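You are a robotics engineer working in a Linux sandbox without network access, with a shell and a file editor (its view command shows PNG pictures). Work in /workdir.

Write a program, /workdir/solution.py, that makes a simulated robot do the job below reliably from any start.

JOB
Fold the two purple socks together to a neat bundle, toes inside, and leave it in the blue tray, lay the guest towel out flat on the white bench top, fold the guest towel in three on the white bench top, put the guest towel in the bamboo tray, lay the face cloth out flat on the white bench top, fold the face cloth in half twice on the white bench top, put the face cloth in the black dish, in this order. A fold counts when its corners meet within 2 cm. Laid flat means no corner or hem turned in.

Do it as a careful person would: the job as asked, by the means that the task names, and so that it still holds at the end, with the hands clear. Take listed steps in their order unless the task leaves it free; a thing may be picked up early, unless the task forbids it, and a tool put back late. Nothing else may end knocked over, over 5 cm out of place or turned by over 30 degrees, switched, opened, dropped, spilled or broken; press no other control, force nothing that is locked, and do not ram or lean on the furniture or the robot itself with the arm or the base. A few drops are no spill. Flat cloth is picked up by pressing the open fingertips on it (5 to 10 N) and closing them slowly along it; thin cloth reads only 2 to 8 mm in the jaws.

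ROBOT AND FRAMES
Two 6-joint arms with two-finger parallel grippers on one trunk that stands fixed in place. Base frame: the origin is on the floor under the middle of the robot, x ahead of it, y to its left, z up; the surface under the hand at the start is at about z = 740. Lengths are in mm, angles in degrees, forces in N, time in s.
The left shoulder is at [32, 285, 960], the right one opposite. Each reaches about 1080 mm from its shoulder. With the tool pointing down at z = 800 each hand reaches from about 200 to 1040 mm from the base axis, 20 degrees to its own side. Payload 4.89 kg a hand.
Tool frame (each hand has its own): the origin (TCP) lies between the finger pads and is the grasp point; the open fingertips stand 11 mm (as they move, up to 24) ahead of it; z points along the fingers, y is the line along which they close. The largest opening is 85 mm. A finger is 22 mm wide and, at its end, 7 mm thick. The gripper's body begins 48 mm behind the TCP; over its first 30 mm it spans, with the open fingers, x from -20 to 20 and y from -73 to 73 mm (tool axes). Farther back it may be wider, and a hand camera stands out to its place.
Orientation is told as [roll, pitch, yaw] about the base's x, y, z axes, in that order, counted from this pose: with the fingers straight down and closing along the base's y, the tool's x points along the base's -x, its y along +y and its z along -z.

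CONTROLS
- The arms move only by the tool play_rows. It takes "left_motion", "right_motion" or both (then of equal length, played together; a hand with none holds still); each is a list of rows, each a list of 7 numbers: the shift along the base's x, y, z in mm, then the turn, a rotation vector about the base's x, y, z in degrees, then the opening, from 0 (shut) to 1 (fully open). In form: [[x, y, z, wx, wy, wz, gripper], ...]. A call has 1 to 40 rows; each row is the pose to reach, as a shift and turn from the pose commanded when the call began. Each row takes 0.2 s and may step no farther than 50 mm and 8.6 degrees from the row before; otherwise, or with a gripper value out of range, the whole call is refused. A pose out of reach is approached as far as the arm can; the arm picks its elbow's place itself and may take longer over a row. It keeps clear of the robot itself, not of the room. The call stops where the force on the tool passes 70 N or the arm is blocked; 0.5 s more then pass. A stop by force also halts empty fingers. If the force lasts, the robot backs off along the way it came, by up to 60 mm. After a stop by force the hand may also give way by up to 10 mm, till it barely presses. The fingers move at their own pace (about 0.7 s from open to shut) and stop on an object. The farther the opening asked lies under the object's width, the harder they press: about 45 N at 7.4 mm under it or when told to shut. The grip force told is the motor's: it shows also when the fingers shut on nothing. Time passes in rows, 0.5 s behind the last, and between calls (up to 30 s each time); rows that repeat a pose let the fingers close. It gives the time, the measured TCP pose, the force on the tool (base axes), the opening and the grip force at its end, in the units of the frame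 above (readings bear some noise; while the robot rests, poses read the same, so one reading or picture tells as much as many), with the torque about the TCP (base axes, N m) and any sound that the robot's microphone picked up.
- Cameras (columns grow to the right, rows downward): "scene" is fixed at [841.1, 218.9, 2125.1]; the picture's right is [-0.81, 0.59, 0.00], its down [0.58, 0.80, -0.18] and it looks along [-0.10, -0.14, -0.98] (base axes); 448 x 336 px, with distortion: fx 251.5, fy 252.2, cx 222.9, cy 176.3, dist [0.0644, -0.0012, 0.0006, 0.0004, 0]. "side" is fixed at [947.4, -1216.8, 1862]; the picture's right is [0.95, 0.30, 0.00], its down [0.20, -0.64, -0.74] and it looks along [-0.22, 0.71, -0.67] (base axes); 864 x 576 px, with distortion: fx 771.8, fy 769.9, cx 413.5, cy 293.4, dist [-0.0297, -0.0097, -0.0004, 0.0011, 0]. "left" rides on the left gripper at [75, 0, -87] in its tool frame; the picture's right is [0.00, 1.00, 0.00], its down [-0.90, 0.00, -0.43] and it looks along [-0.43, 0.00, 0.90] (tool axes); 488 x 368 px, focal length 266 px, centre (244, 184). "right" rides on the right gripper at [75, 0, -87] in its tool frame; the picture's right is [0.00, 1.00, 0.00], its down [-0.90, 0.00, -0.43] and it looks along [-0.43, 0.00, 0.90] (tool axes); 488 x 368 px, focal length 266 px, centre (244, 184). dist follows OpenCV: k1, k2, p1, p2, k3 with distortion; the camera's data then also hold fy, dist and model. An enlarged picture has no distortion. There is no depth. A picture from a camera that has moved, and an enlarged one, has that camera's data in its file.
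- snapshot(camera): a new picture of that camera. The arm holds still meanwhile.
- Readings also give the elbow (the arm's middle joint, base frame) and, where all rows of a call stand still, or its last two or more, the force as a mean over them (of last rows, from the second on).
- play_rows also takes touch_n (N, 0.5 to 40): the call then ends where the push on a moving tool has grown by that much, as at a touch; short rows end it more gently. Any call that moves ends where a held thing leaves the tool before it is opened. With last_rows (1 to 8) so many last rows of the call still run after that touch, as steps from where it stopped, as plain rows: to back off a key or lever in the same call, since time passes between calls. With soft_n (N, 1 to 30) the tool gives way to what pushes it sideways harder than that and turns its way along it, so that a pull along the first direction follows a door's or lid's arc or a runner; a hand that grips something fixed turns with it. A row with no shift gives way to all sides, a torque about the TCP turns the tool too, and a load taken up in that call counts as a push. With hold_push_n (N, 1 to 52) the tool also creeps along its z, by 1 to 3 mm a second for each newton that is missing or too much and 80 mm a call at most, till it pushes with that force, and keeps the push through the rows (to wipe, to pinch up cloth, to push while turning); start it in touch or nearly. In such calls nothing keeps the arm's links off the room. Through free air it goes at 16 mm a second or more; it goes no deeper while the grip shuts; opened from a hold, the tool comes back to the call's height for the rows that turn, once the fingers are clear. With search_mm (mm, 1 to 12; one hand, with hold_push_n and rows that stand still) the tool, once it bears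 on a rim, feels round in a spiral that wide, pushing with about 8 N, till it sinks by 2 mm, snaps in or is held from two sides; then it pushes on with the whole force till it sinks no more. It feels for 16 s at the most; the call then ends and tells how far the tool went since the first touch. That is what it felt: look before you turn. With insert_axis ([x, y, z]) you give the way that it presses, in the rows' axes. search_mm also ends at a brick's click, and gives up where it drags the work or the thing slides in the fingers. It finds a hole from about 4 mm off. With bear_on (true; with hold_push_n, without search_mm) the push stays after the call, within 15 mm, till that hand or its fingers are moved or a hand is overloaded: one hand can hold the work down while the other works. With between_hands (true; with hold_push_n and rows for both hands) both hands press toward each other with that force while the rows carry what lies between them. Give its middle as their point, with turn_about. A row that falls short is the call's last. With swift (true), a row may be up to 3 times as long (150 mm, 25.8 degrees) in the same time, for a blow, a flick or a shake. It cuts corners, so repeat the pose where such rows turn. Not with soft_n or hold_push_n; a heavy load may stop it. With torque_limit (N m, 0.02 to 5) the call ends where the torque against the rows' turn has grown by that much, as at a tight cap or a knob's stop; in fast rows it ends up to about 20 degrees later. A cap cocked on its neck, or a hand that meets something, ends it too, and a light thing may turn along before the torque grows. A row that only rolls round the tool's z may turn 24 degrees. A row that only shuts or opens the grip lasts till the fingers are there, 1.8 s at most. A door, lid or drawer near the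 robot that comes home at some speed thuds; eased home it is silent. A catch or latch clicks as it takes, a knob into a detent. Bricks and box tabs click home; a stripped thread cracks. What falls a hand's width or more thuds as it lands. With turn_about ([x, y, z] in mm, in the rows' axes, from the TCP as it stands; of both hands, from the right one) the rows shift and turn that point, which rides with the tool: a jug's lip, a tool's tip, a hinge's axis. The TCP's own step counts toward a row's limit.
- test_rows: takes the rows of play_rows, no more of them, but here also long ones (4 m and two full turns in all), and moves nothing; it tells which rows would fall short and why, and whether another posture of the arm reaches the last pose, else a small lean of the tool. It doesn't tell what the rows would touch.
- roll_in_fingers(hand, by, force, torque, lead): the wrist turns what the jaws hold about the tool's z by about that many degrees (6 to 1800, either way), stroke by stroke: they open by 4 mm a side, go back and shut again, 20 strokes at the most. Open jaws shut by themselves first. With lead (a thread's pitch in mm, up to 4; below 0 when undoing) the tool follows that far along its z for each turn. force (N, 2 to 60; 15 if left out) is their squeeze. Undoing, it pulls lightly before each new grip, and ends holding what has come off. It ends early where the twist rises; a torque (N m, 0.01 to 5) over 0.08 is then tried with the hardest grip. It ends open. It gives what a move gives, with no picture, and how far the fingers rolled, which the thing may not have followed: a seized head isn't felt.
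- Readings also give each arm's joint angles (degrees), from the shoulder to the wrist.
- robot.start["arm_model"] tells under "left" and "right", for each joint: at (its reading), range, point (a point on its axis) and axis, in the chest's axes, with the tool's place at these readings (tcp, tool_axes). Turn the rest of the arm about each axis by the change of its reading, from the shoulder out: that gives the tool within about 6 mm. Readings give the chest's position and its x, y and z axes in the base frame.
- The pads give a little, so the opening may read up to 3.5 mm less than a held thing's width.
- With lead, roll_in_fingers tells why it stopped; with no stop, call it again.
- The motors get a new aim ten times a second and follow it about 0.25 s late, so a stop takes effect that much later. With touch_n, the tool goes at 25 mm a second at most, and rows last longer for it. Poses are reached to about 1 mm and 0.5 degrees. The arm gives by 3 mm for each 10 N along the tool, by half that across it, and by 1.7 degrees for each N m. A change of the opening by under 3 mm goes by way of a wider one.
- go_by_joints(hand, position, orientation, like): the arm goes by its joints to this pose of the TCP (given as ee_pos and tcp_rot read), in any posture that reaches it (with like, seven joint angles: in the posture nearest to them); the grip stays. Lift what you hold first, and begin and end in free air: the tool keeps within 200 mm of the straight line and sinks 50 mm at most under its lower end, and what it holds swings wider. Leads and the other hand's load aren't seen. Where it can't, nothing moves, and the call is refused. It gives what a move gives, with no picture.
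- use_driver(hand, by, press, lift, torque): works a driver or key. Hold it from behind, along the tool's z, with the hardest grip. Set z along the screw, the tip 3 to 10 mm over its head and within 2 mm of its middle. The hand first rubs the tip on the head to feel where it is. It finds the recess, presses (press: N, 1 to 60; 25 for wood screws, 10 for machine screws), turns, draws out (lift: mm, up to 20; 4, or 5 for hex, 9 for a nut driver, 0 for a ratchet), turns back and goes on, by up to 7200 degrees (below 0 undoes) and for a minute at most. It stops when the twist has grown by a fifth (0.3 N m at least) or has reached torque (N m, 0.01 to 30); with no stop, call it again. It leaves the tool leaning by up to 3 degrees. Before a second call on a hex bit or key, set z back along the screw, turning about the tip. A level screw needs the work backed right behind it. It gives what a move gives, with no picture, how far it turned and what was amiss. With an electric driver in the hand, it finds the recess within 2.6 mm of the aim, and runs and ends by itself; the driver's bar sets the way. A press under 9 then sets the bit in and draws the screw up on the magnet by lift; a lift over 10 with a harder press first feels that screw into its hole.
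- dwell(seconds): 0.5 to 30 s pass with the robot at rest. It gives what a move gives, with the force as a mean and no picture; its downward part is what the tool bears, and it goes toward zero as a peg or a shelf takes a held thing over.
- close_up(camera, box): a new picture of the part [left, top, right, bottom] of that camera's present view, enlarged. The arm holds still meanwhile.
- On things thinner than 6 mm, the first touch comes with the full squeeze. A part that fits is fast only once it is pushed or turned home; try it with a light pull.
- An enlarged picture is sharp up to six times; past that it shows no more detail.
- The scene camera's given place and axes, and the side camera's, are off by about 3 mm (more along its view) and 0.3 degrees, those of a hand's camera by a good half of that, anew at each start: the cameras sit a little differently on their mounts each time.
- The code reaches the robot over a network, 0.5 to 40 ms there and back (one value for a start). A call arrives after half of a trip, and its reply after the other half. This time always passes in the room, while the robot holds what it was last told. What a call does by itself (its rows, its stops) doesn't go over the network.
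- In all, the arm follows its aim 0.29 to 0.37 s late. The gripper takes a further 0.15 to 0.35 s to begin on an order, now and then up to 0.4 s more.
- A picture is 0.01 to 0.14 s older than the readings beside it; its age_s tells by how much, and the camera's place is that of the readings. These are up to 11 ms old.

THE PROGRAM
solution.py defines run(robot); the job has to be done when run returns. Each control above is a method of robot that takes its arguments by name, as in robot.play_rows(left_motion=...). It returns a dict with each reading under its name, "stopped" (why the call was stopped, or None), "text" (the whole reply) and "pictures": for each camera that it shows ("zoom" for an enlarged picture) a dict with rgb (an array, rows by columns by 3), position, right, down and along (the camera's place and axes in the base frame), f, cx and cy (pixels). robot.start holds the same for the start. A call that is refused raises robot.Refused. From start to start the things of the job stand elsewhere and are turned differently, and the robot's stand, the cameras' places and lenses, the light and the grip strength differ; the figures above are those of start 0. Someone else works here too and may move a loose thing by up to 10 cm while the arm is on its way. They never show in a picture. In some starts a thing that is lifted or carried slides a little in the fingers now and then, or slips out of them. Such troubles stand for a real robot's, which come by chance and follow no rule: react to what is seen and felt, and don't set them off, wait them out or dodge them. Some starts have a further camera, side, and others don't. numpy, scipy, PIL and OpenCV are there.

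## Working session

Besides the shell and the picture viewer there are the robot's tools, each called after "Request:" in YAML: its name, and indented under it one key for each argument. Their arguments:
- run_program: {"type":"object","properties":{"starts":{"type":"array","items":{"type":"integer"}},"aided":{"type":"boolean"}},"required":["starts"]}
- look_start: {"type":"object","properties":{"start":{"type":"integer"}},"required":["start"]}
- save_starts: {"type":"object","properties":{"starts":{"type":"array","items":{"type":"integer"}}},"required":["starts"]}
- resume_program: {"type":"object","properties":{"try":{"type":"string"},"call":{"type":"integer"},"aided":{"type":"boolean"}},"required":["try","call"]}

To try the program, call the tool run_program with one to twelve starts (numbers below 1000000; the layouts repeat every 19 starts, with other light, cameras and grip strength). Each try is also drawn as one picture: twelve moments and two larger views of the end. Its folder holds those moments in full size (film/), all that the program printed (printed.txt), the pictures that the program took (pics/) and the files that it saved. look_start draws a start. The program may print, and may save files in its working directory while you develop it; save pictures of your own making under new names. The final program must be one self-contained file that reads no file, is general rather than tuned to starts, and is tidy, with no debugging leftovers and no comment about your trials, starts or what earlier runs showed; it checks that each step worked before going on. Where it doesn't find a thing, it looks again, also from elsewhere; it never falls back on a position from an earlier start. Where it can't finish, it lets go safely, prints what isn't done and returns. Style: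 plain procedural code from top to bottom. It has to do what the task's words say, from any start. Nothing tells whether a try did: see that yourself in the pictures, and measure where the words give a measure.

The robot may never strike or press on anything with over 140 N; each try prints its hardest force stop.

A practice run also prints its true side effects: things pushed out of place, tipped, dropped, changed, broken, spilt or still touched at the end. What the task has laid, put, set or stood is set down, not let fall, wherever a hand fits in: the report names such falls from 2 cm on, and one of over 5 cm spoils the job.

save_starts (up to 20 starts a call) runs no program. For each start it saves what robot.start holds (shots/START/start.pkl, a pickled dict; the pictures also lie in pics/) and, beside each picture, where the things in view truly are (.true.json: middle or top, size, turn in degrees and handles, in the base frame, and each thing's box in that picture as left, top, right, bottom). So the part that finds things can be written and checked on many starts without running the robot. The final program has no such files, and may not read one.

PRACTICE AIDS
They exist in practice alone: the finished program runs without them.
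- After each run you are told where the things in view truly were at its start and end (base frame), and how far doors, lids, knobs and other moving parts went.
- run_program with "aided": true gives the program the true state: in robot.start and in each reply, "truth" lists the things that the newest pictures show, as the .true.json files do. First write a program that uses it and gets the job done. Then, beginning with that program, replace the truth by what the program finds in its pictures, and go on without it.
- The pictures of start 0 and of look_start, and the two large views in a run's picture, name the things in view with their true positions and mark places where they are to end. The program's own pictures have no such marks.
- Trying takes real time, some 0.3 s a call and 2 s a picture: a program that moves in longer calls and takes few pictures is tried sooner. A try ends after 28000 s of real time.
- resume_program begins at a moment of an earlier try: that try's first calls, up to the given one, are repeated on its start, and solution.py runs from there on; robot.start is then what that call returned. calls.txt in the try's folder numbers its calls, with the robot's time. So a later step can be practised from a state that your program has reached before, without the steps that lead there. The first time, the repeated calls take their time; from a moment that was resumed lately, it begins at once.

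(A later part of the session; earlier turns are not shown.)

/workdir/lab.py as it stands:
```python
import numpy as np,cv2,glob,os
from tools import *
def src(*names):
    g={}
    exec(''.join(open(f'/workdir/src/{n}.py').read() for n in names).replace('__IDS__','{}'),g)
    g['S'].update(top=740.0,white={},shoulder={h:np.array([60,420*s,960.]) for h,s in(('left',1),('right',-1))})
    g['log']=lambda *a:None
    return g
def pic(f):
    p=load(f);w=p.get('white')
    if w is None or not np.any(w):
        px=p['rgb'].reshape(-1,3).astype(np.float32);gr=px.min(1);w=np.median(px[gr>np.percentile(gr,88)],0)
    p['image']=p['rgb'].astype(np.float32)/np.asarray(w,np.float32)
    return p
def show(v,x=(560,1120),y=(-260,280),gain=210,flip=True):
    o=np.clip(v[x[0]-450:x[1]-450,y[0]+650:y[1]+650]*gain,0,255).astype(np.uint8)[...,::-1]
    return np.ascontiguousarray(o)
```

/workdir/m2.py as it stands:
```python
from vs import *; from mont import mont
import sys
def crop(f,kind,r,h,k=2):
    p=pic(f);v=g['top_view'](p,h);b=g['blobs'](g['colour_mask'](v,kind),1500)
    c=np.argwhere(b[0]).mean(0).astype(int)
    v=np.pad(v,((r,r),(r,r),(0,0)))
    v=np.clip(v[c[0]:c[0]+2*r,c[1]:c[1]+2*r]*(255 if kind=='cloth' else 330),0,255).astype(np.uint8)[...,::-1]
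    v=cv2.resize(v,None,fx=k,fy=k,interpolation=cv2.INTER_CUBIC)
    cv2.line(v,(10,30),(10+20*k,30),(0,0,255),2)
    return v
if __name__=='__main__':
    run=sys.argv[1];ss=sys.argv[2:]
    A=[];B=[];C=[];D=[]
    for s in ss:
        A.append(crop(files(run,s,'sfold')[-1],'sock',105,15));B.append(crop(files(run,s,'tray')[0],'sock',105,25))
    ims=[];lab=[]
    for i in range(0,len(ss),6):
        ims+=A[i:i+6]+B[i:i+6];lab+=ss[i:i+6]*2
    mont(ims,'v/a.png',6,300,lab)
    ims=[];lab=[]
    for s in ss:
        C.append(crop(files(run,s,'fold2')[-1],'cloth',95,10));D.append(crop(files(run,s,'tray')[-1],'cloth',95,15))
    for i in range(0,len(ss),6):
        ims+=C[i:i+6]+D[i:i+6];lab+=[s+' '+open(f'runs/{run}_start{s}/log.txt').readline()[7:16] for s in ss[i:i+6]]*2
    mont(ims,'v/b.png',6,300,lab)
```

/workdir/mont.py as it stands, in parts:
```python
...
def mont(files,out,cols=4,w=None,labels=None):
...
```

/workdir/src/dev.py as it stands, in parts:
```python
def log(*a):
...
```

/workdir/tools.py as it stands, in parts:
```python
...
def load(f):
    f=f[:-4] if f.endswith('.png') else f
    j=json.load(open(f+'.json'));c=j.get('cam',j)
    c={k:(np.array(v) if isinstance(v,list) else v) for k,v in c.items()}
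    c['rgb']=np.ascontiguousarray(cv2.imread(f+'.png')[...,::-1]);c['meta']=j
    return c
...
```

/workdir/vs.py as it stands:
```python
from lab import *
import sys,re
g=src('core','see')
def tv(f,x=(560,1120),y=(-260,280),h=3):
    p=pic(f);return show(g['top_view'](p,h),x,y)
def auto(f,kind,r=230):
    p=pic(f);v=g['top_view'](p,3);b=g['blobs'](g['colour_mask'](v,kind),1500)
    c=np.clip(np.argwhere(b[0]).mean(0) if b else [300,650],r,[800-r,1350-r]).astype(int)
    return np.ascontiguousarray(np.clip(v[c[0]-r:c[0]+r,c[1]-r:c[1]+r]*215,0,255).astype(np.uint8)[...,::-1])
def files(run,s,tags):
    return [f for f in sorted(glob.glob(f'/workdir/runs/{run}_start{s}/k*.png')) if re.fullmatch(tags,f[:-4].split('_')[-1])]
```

View /workdir/v/a.png

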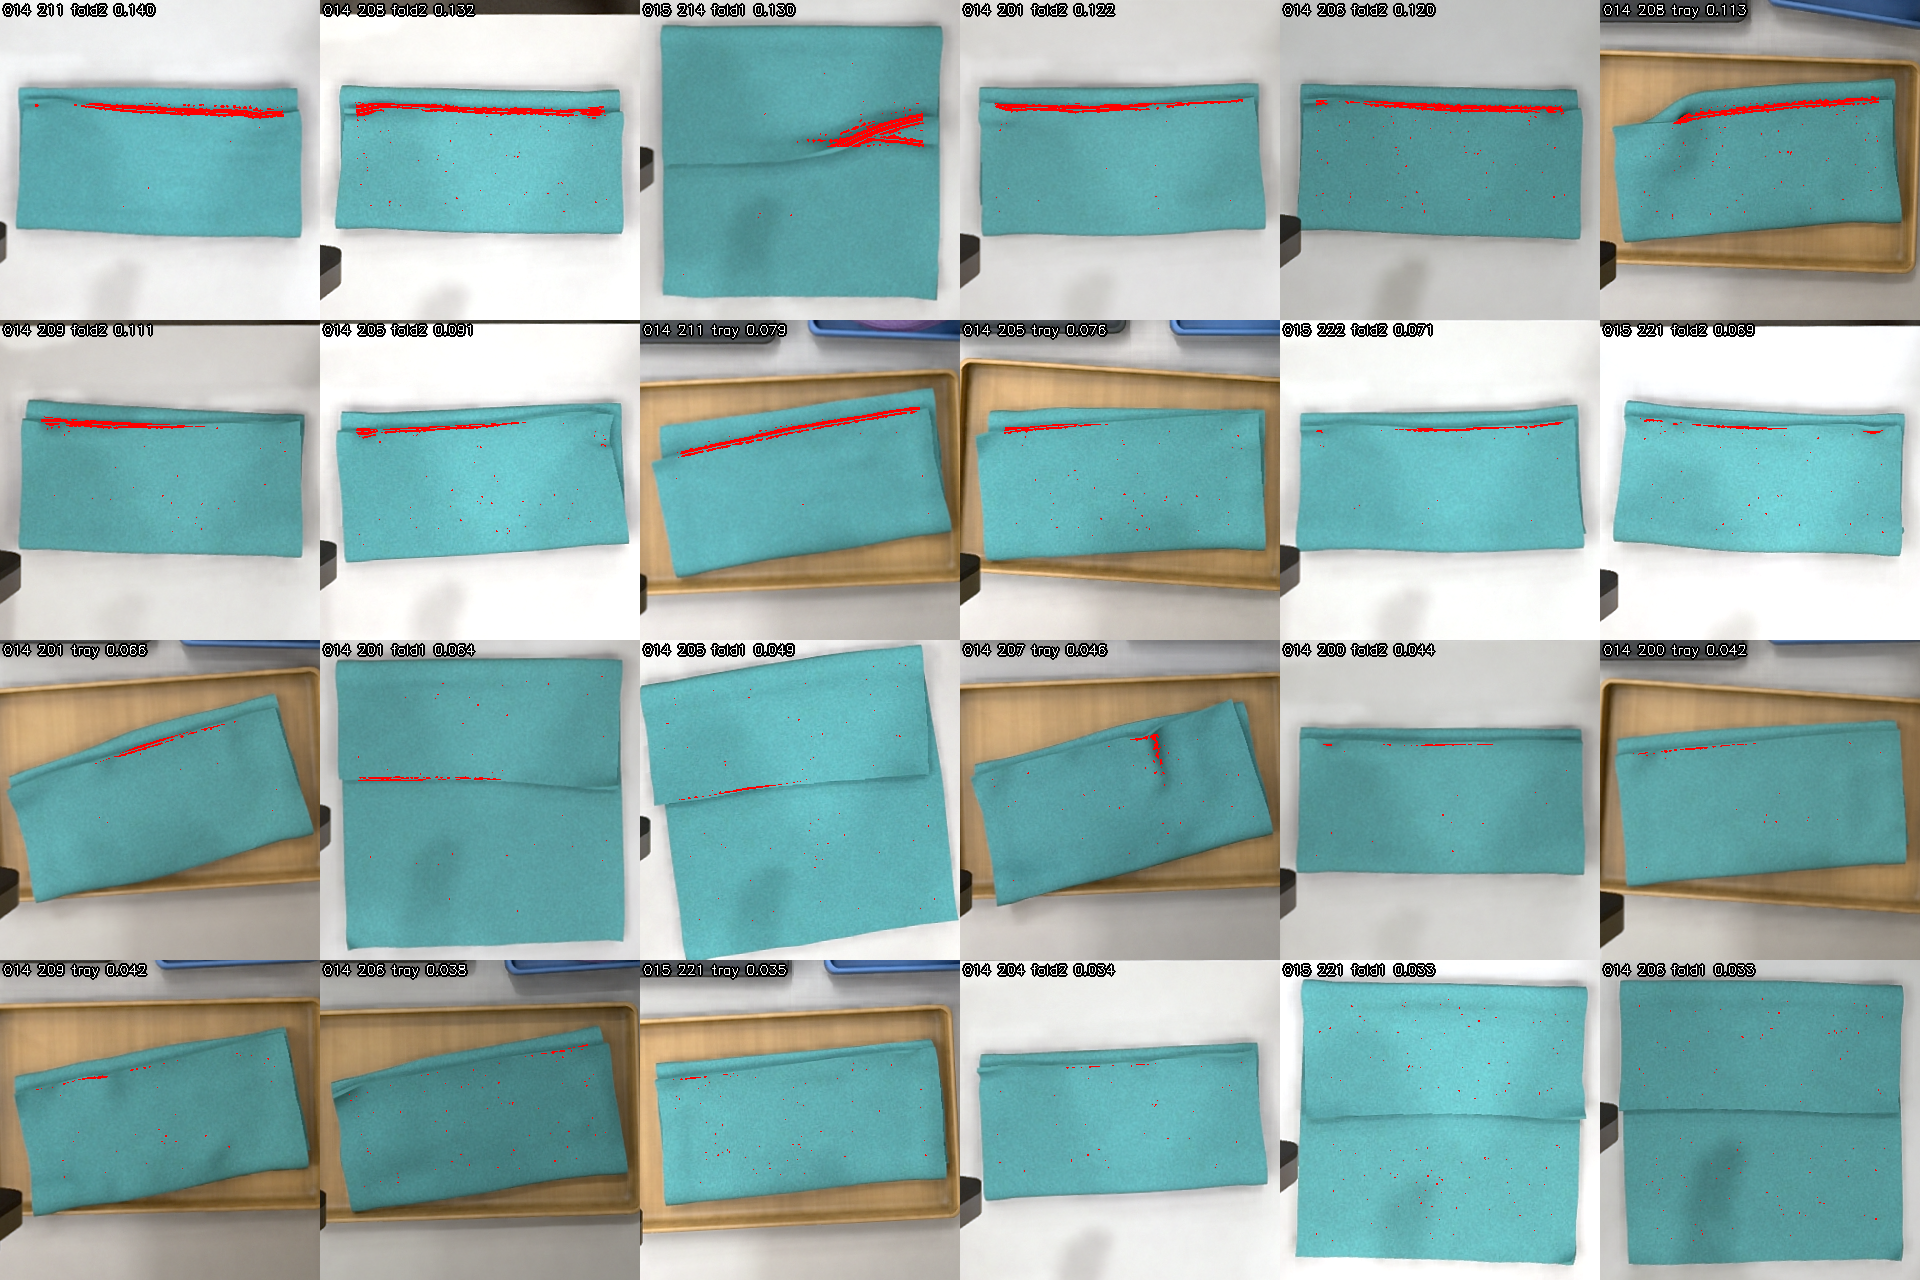

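```bash
cd /workdir && python - <<'E'
from vs import *; from mont import mont
from m2 import crop
ims=[];lab=[]
def br(f):
    m=cv2.imread(f).astype(float)[::-1,::-1];return np.ascontiguousarray(np.clip((m/np.percentile(m,95))**0.8*235,0,255).astype(np.uint8))
ss='212 213 214 215 216 217 218 220 221 222 223'.split()
for s in ss:
    for t in ('corner','dcorner'):
        ims.append(br(files('015',s,t)[-1]));lab.append(s+' '+t)
mont(ims,'v/a.png',6,320,lab)
ims=[];lab=[]
for s in ss:
    for tag,h in (('fold2',10),('tray',15)):
        ims.append(crop(files('015',s,tag)[-1],'cloth',85,h,3));lab.append(s+' '+tag)
mont(ims,'v/b.png',6,330,lab)
E
```

```text
(no output)
```

View /workdir/v/a.png

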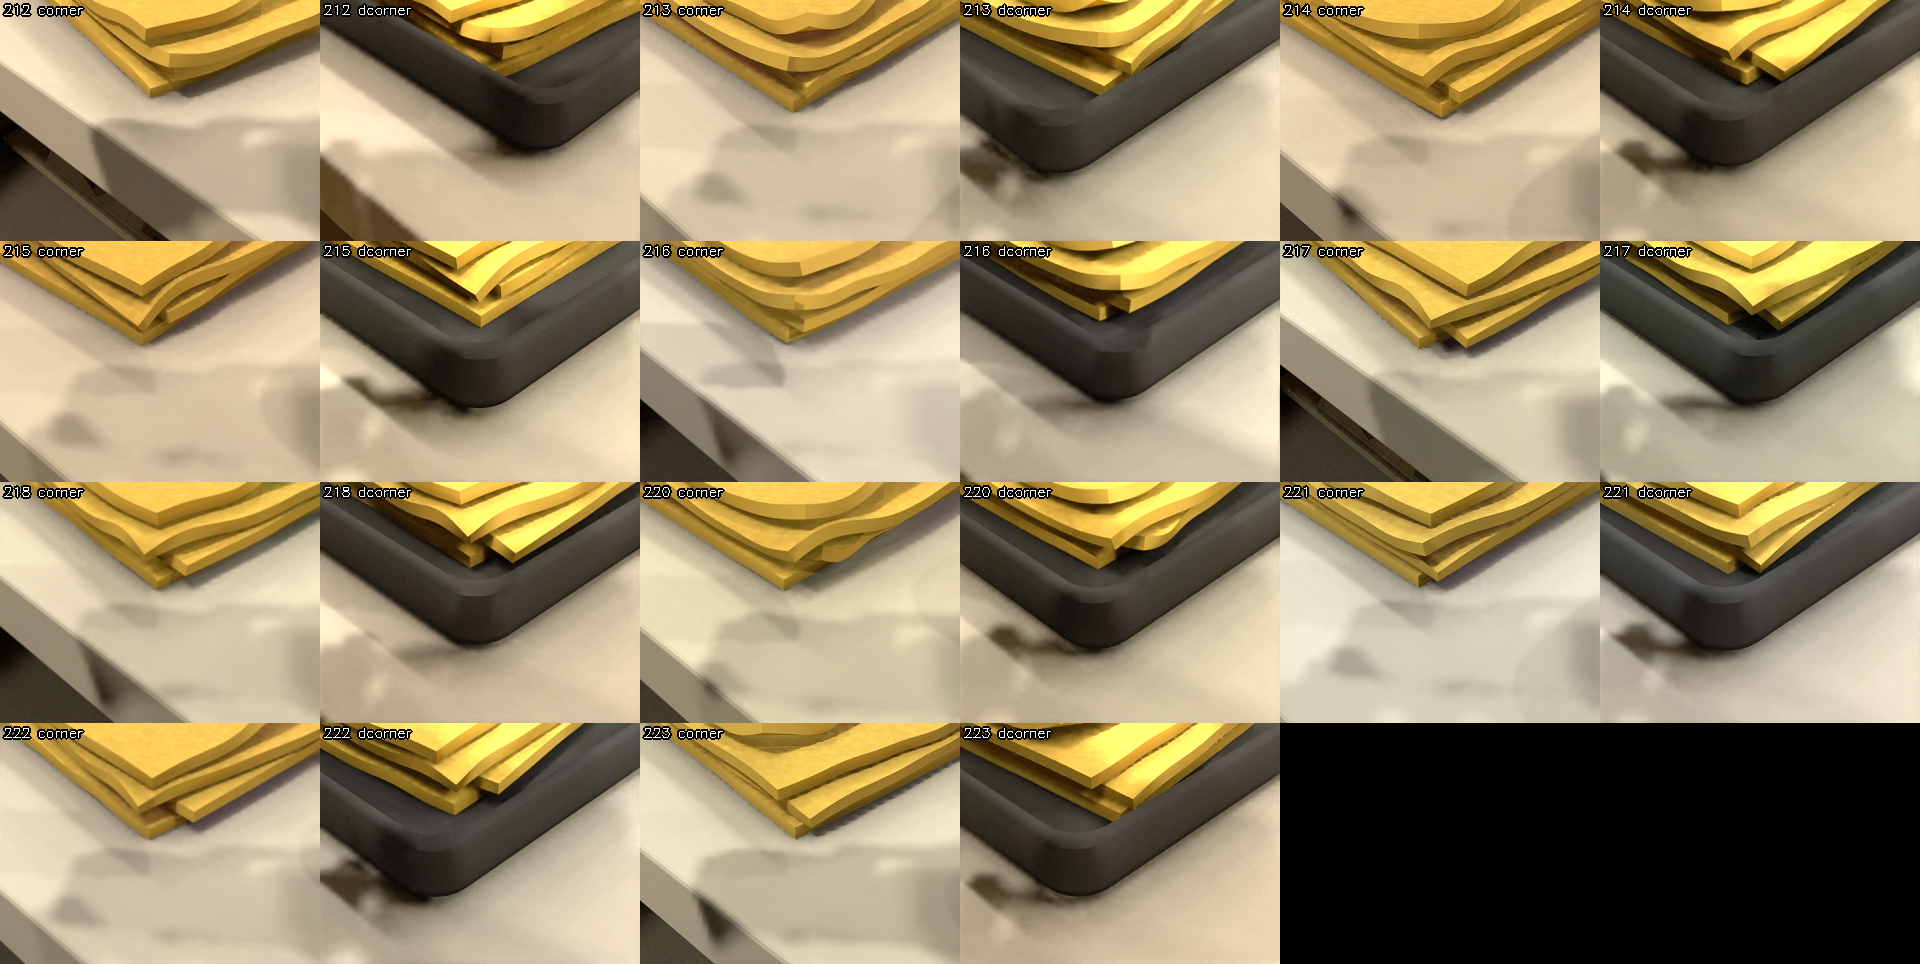

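View /workdir/v/b.png

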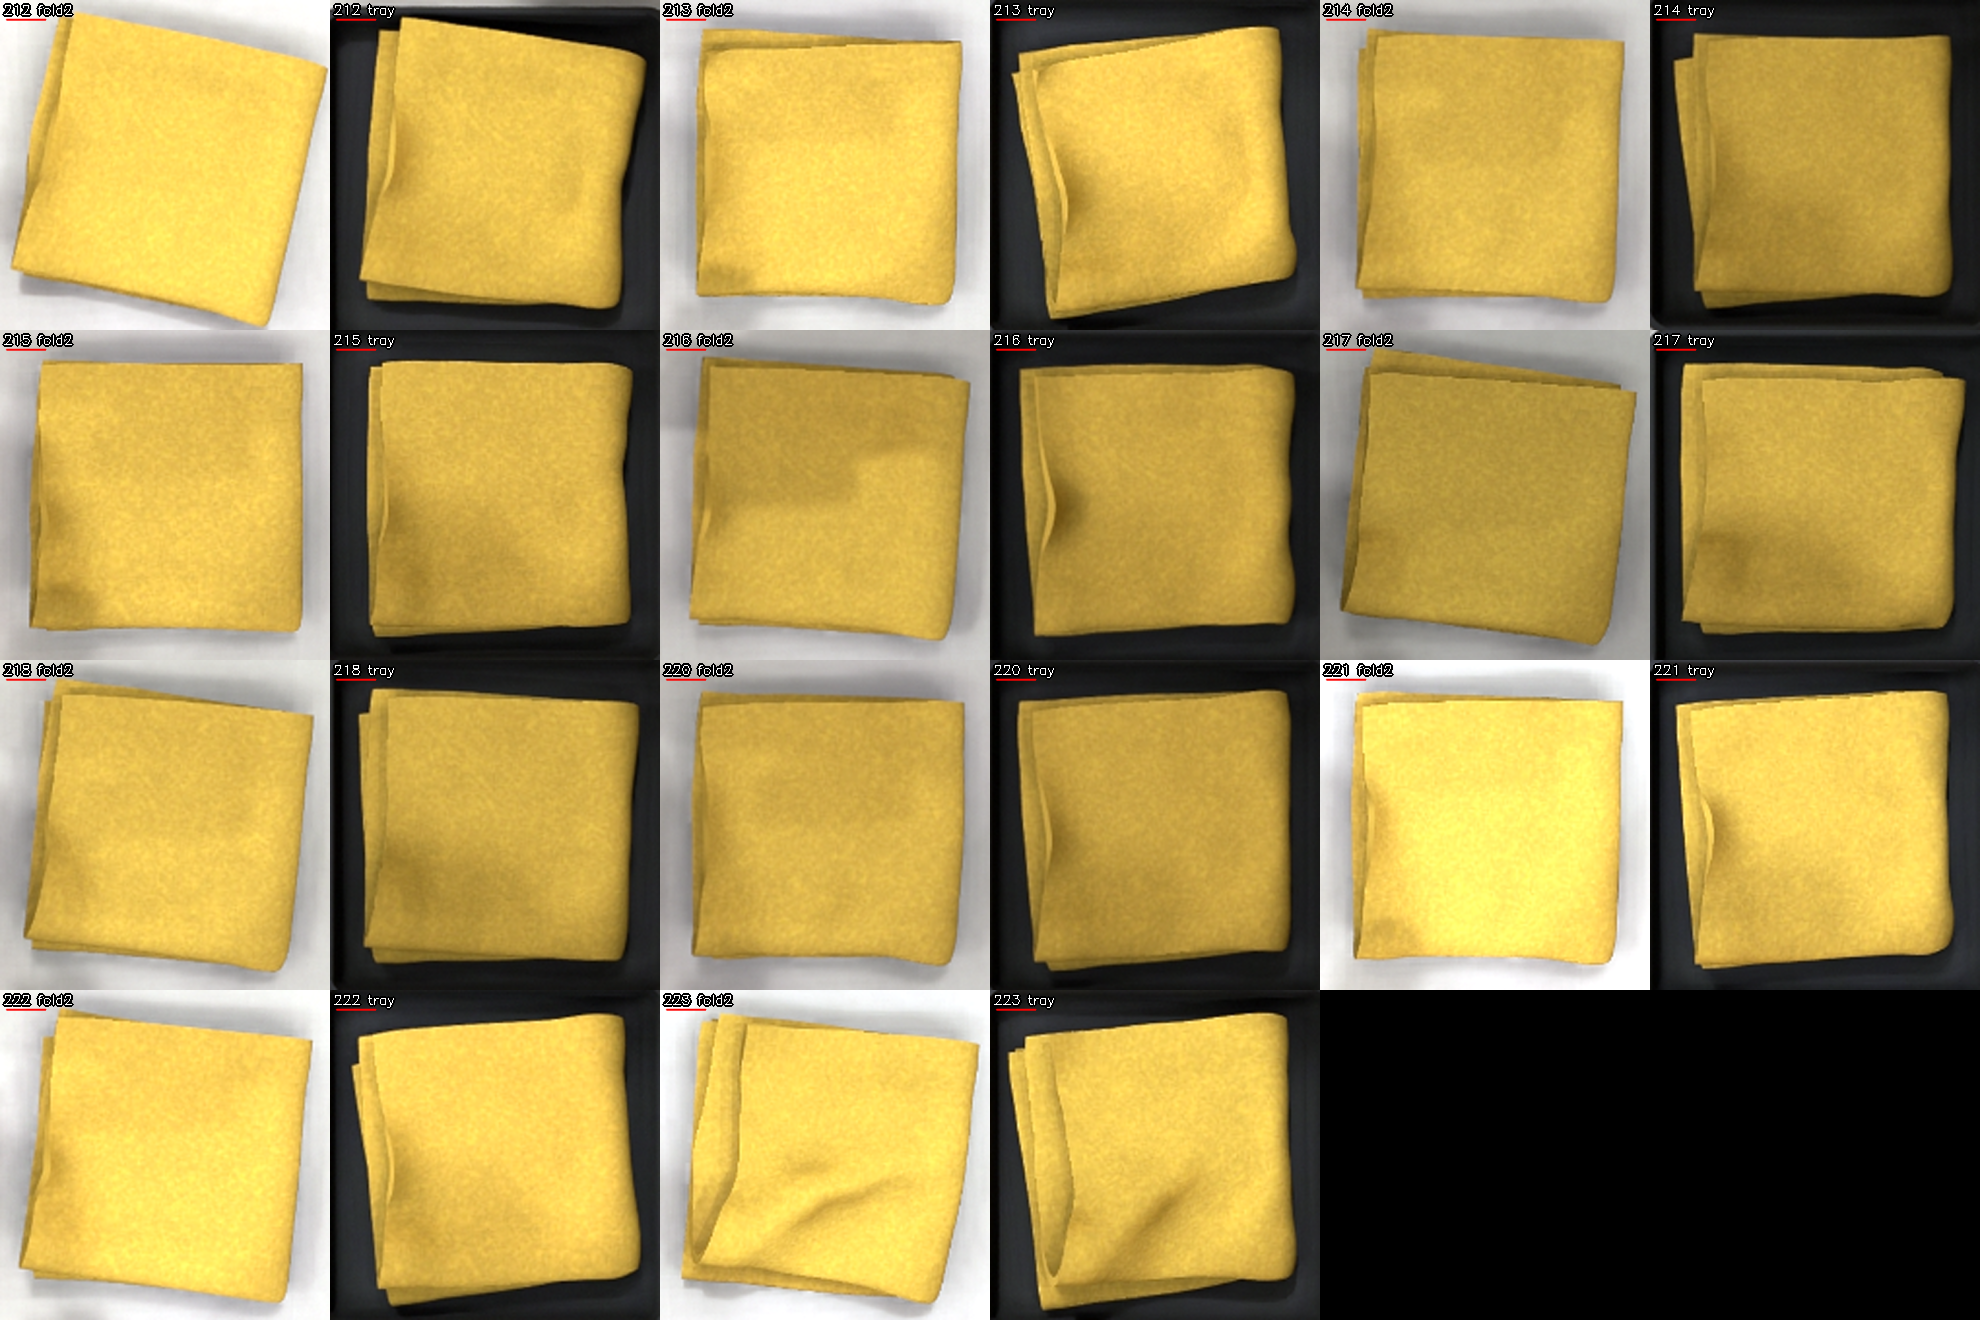

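```bash
cd /workdir && cat > m6.py <<'E'
from vs import *; from mont import mont
import sys,json
run=sys.argv[1];what=sys.argv[2];tags=sys.argv[3];ims=[];lab=[]
for d in sorted(glob.glob(f'runs/{run}_start*')):
    s=d.split('start')[1]
    L=open(d+'/log.txt').read().split('\n')
    for i,l in enumerate(L):
        if 'RETRY '+what in l:
            t=float(l.split('s/')[0])
            fs=[f for f in files(run,s,tags) if json.load(open(f[:-4]+'.json'))['t']<=t+1]
            print(s,t,L[i-1][:200]);
            for f in fs[-int(sys.argv[4]):]:
                ims.append(tv(f,(560,1060),(-280,280)));lab.append(f'{s} {t} '+f.split('/')[-1][:-4])
mont(ims,'v/a.png',6,330,lab)
E
python m6.py 015 'the next corner' 'tip|apex|look' 2
```

```text
212 296.0 296s/1787: apex [889.9, -202.3] []
212 727.0 727s/3447: second [908.3, 111.5] []
212 800.0 800s/3642: second [908.7, -126.9] []
216 273.0 273s/1559: apex [891.2, -174.3] []
217 208.0 208s/1242: apex [885.0, -205.8] []
217 846.0 846s/3494: second [908.0, 121.6] []
218 193.0 193s/1089: apex [888.2, -204.4] []
219 740.0 740s/3571: apex [885.9, -200.8] []
219 942.0 942s/4170: apex [885.4, 195.6] []
219 1111.0 1111s/4689: apex [886.1, 206.5] []
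```

View /workdir/v/a.png

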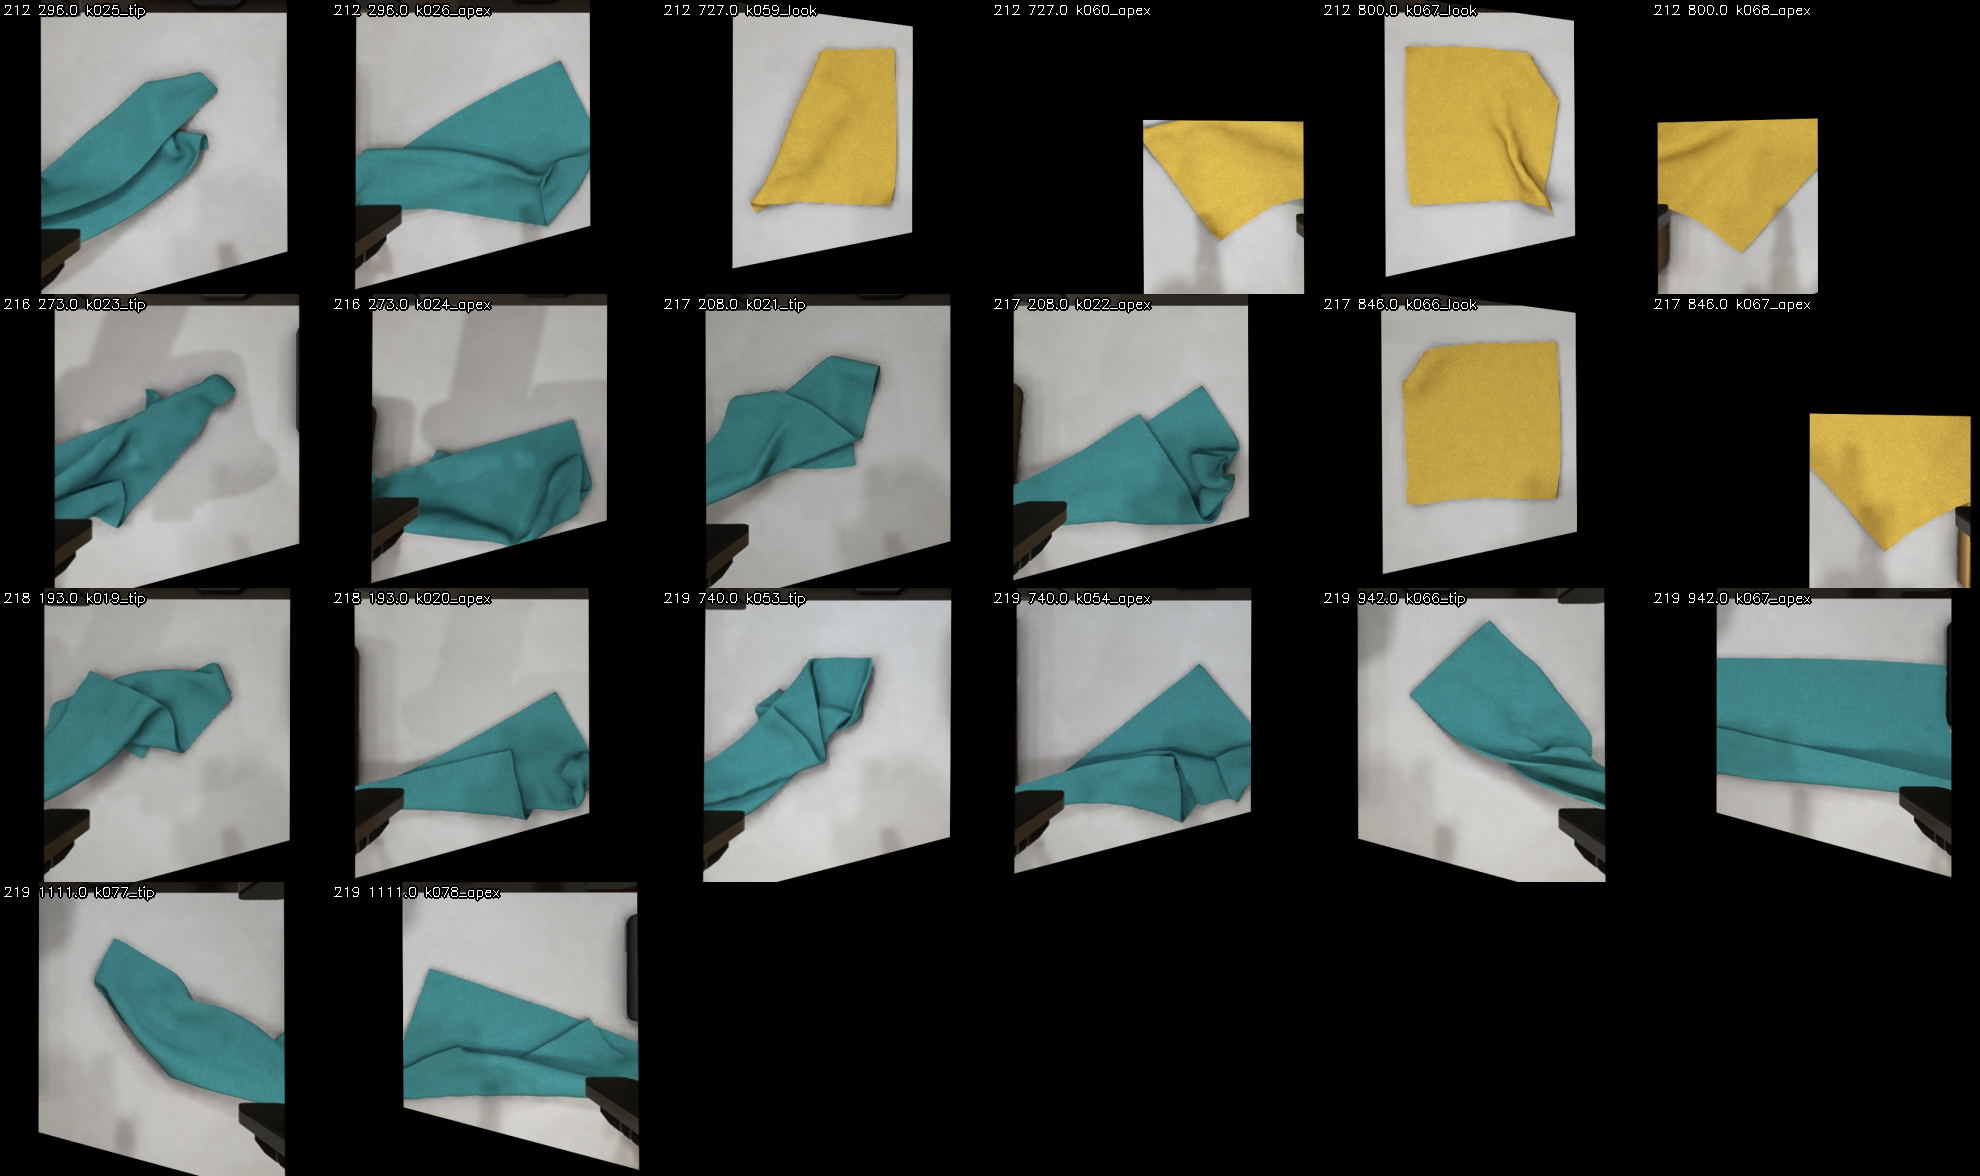

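```bash
cd /workdir && for s in 212 217 218 219 223; do echo == $s; grep -B4 "RETRY the fingers did not" runs/015_start$s/log.txt | cut -c1-200; done; python m6.py 015 'the fingers did not' 'tip|apex|look|search' 1 >/dev/null
```

```text
== 212
823s/3685: touch left [795.1, 33.0, 742.3] 1.6 felt 2.8 lean [0.4, -5.1]
824s/3688: touch right [978.2, -127.9, 743.9] 2.2 felt 4.5 lean [9.4, 4.2]
827s/3697: PINCH left f 4.0 w 4.9 5.7
827s/3697: PINCH right f 1.7 w 0.5 0.1
829s/3701: RETRY the fingers did not get the cloth
--
847s/3723: touch left [796.1, 21.5, 742.8] 1.9 felt 3.4 lean [0.5, -5.1]
848s/3726: touch right [976.1, -126.9, 743.8] 2.3 felt 4.4 lean [10.2, 4.1]
852s/3735: PINCH left f 5.2 w 2.2 4.0
852s/3735: PINCH right f 0.8 w 0.0 26.1
854s/3739: RETRY the fingers did not get the cloth
--
874s/3763: touch left [795.4, 22.6, 742.9] 2.0 felt 3.5 lean [-0.0, -4.9]
875s/3766: touch right [981.1, -134.7, 743.4] 0.9 felt 3.7 lean [10.1, 4.0]
880s/3781: PINCH left f 4.2 w 3.5 3.4
880s/3781: PINCH right f 1.2 w 0.0 25.8
882s/3786: RETRY the fingers did not get the cloth
== 217
646s/2908: PINCH left f 5.6 w 5.8 22.2
660s/2961: length 268.9
665s/2976: touch right [854.6, 11.9, 745.4] 2.8 felt 6.2 lean [-1.3, 5.6]
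668s/2988: PINCH right f 5.6 w 0.0 1.0
671s/2997: RETRY the fingers did not get the cloth
== 218
443s/1995: PINCH left f 7.1 w 4.5 15.7
456s/2052: length 322.6
462s/2074: touch right [757.0, 3.3, 747.4] 3.3 felt 8.4 lean [2.2, 4.6]
464s/2084: PINCH right f 4.7 w 0.1 34.7
466s/2093: RETRY the fingers did not get the cloth
--
478s/2121: front 580.0 gap [-229.0, 220.8]
482s/2126: corner {at: [746.9, -1.6], inward: [0.4, 0.9], angle: 93.6, flaw: 0.3, index: 65}
487s/2133: touch left [754.0, 14.0, 748.4] 2.2 felt 9.0 lean [2.0, 4.7]
490s/2148: PINCH left f 5.6 w 0.0 5.2
492s/2156: RETRY the fingers did not get the cloth
== 219
423s/2167: PINCH left f 5.8 w 6.5 24.5
434s/2244: length 317.1
438s/2272: touch right [799.8, 35.8, 743.3] 3.2 felt 4.2 lean [3.0, 4.4]
441s/2289: PINCH right f 3.5 w 0.0 26.3
443s/2304: RETRY the fingers did not get the cloth
== 223
484s/2465: PINCH left f 5.5 w 6.8 23.4
500s/2547: length 443.7
506s/2574: touch right [679.3, -23.0, 743.1] 1.4 felt 3.5 lean [2.4, 4.0]
510s/2591: PINCH right f 5.2 w 0.9 4.3
512s/2600: RETRY the fingers did not get the cloth
```

View /workdir/v/a.png

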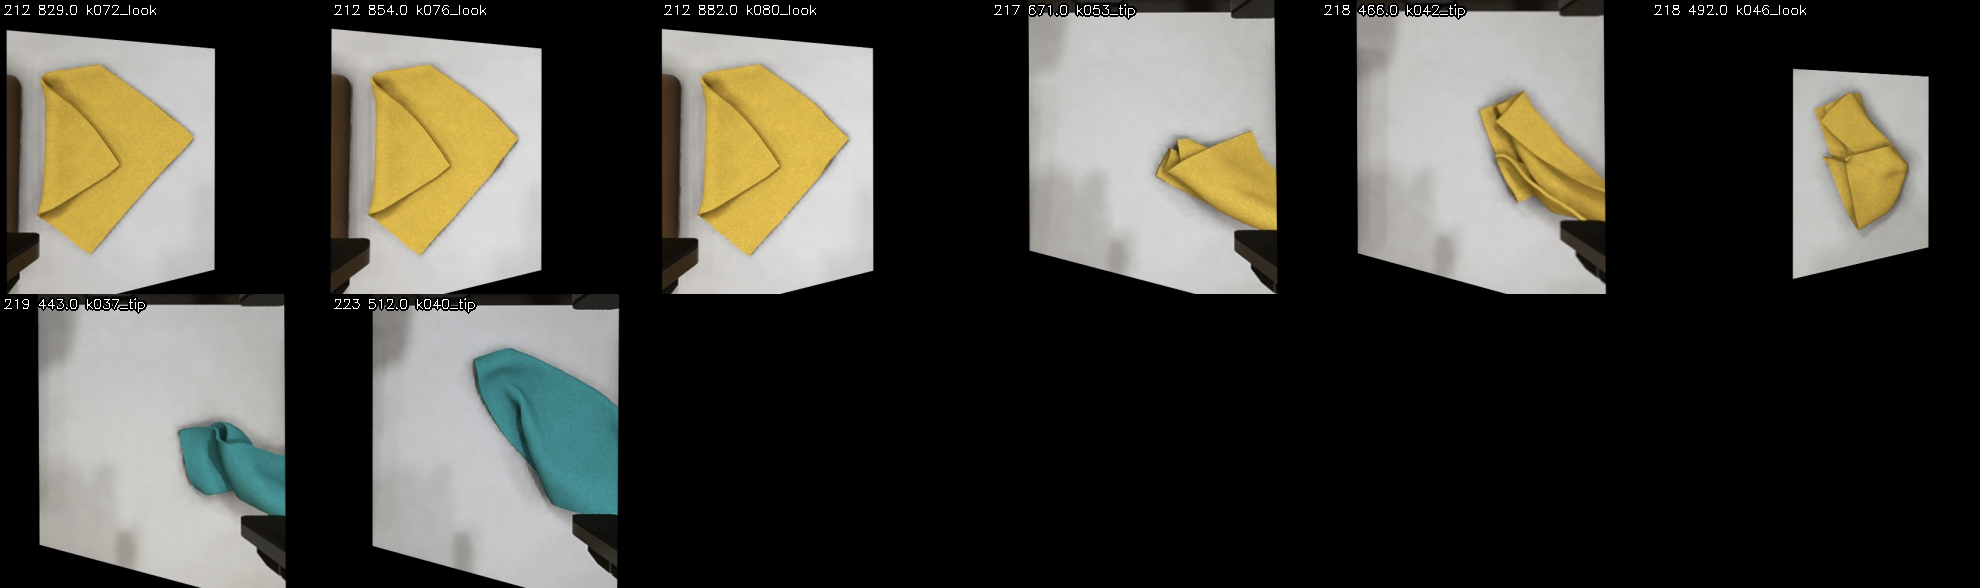

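```bash
cd /workdir && python - <<'E'
from vs import *; from mont import mont
from m2 import crop
ss='212 213 214 215 216 217 218 219 220 221 222 223'.split()
ims=[];lab=[]
for s in ss:
    fs=files('015',s,'sfold')
    ims+=[crop(fs[0],'sock',150,12),crop(fs[-1],'sock',105,15),crop(files('015',s,'tray')[0],'sock',105,25)];lab+=[s]*3
mont(ims,'v/a.png',9,220,lab)
E
```

```text
(no output)
```

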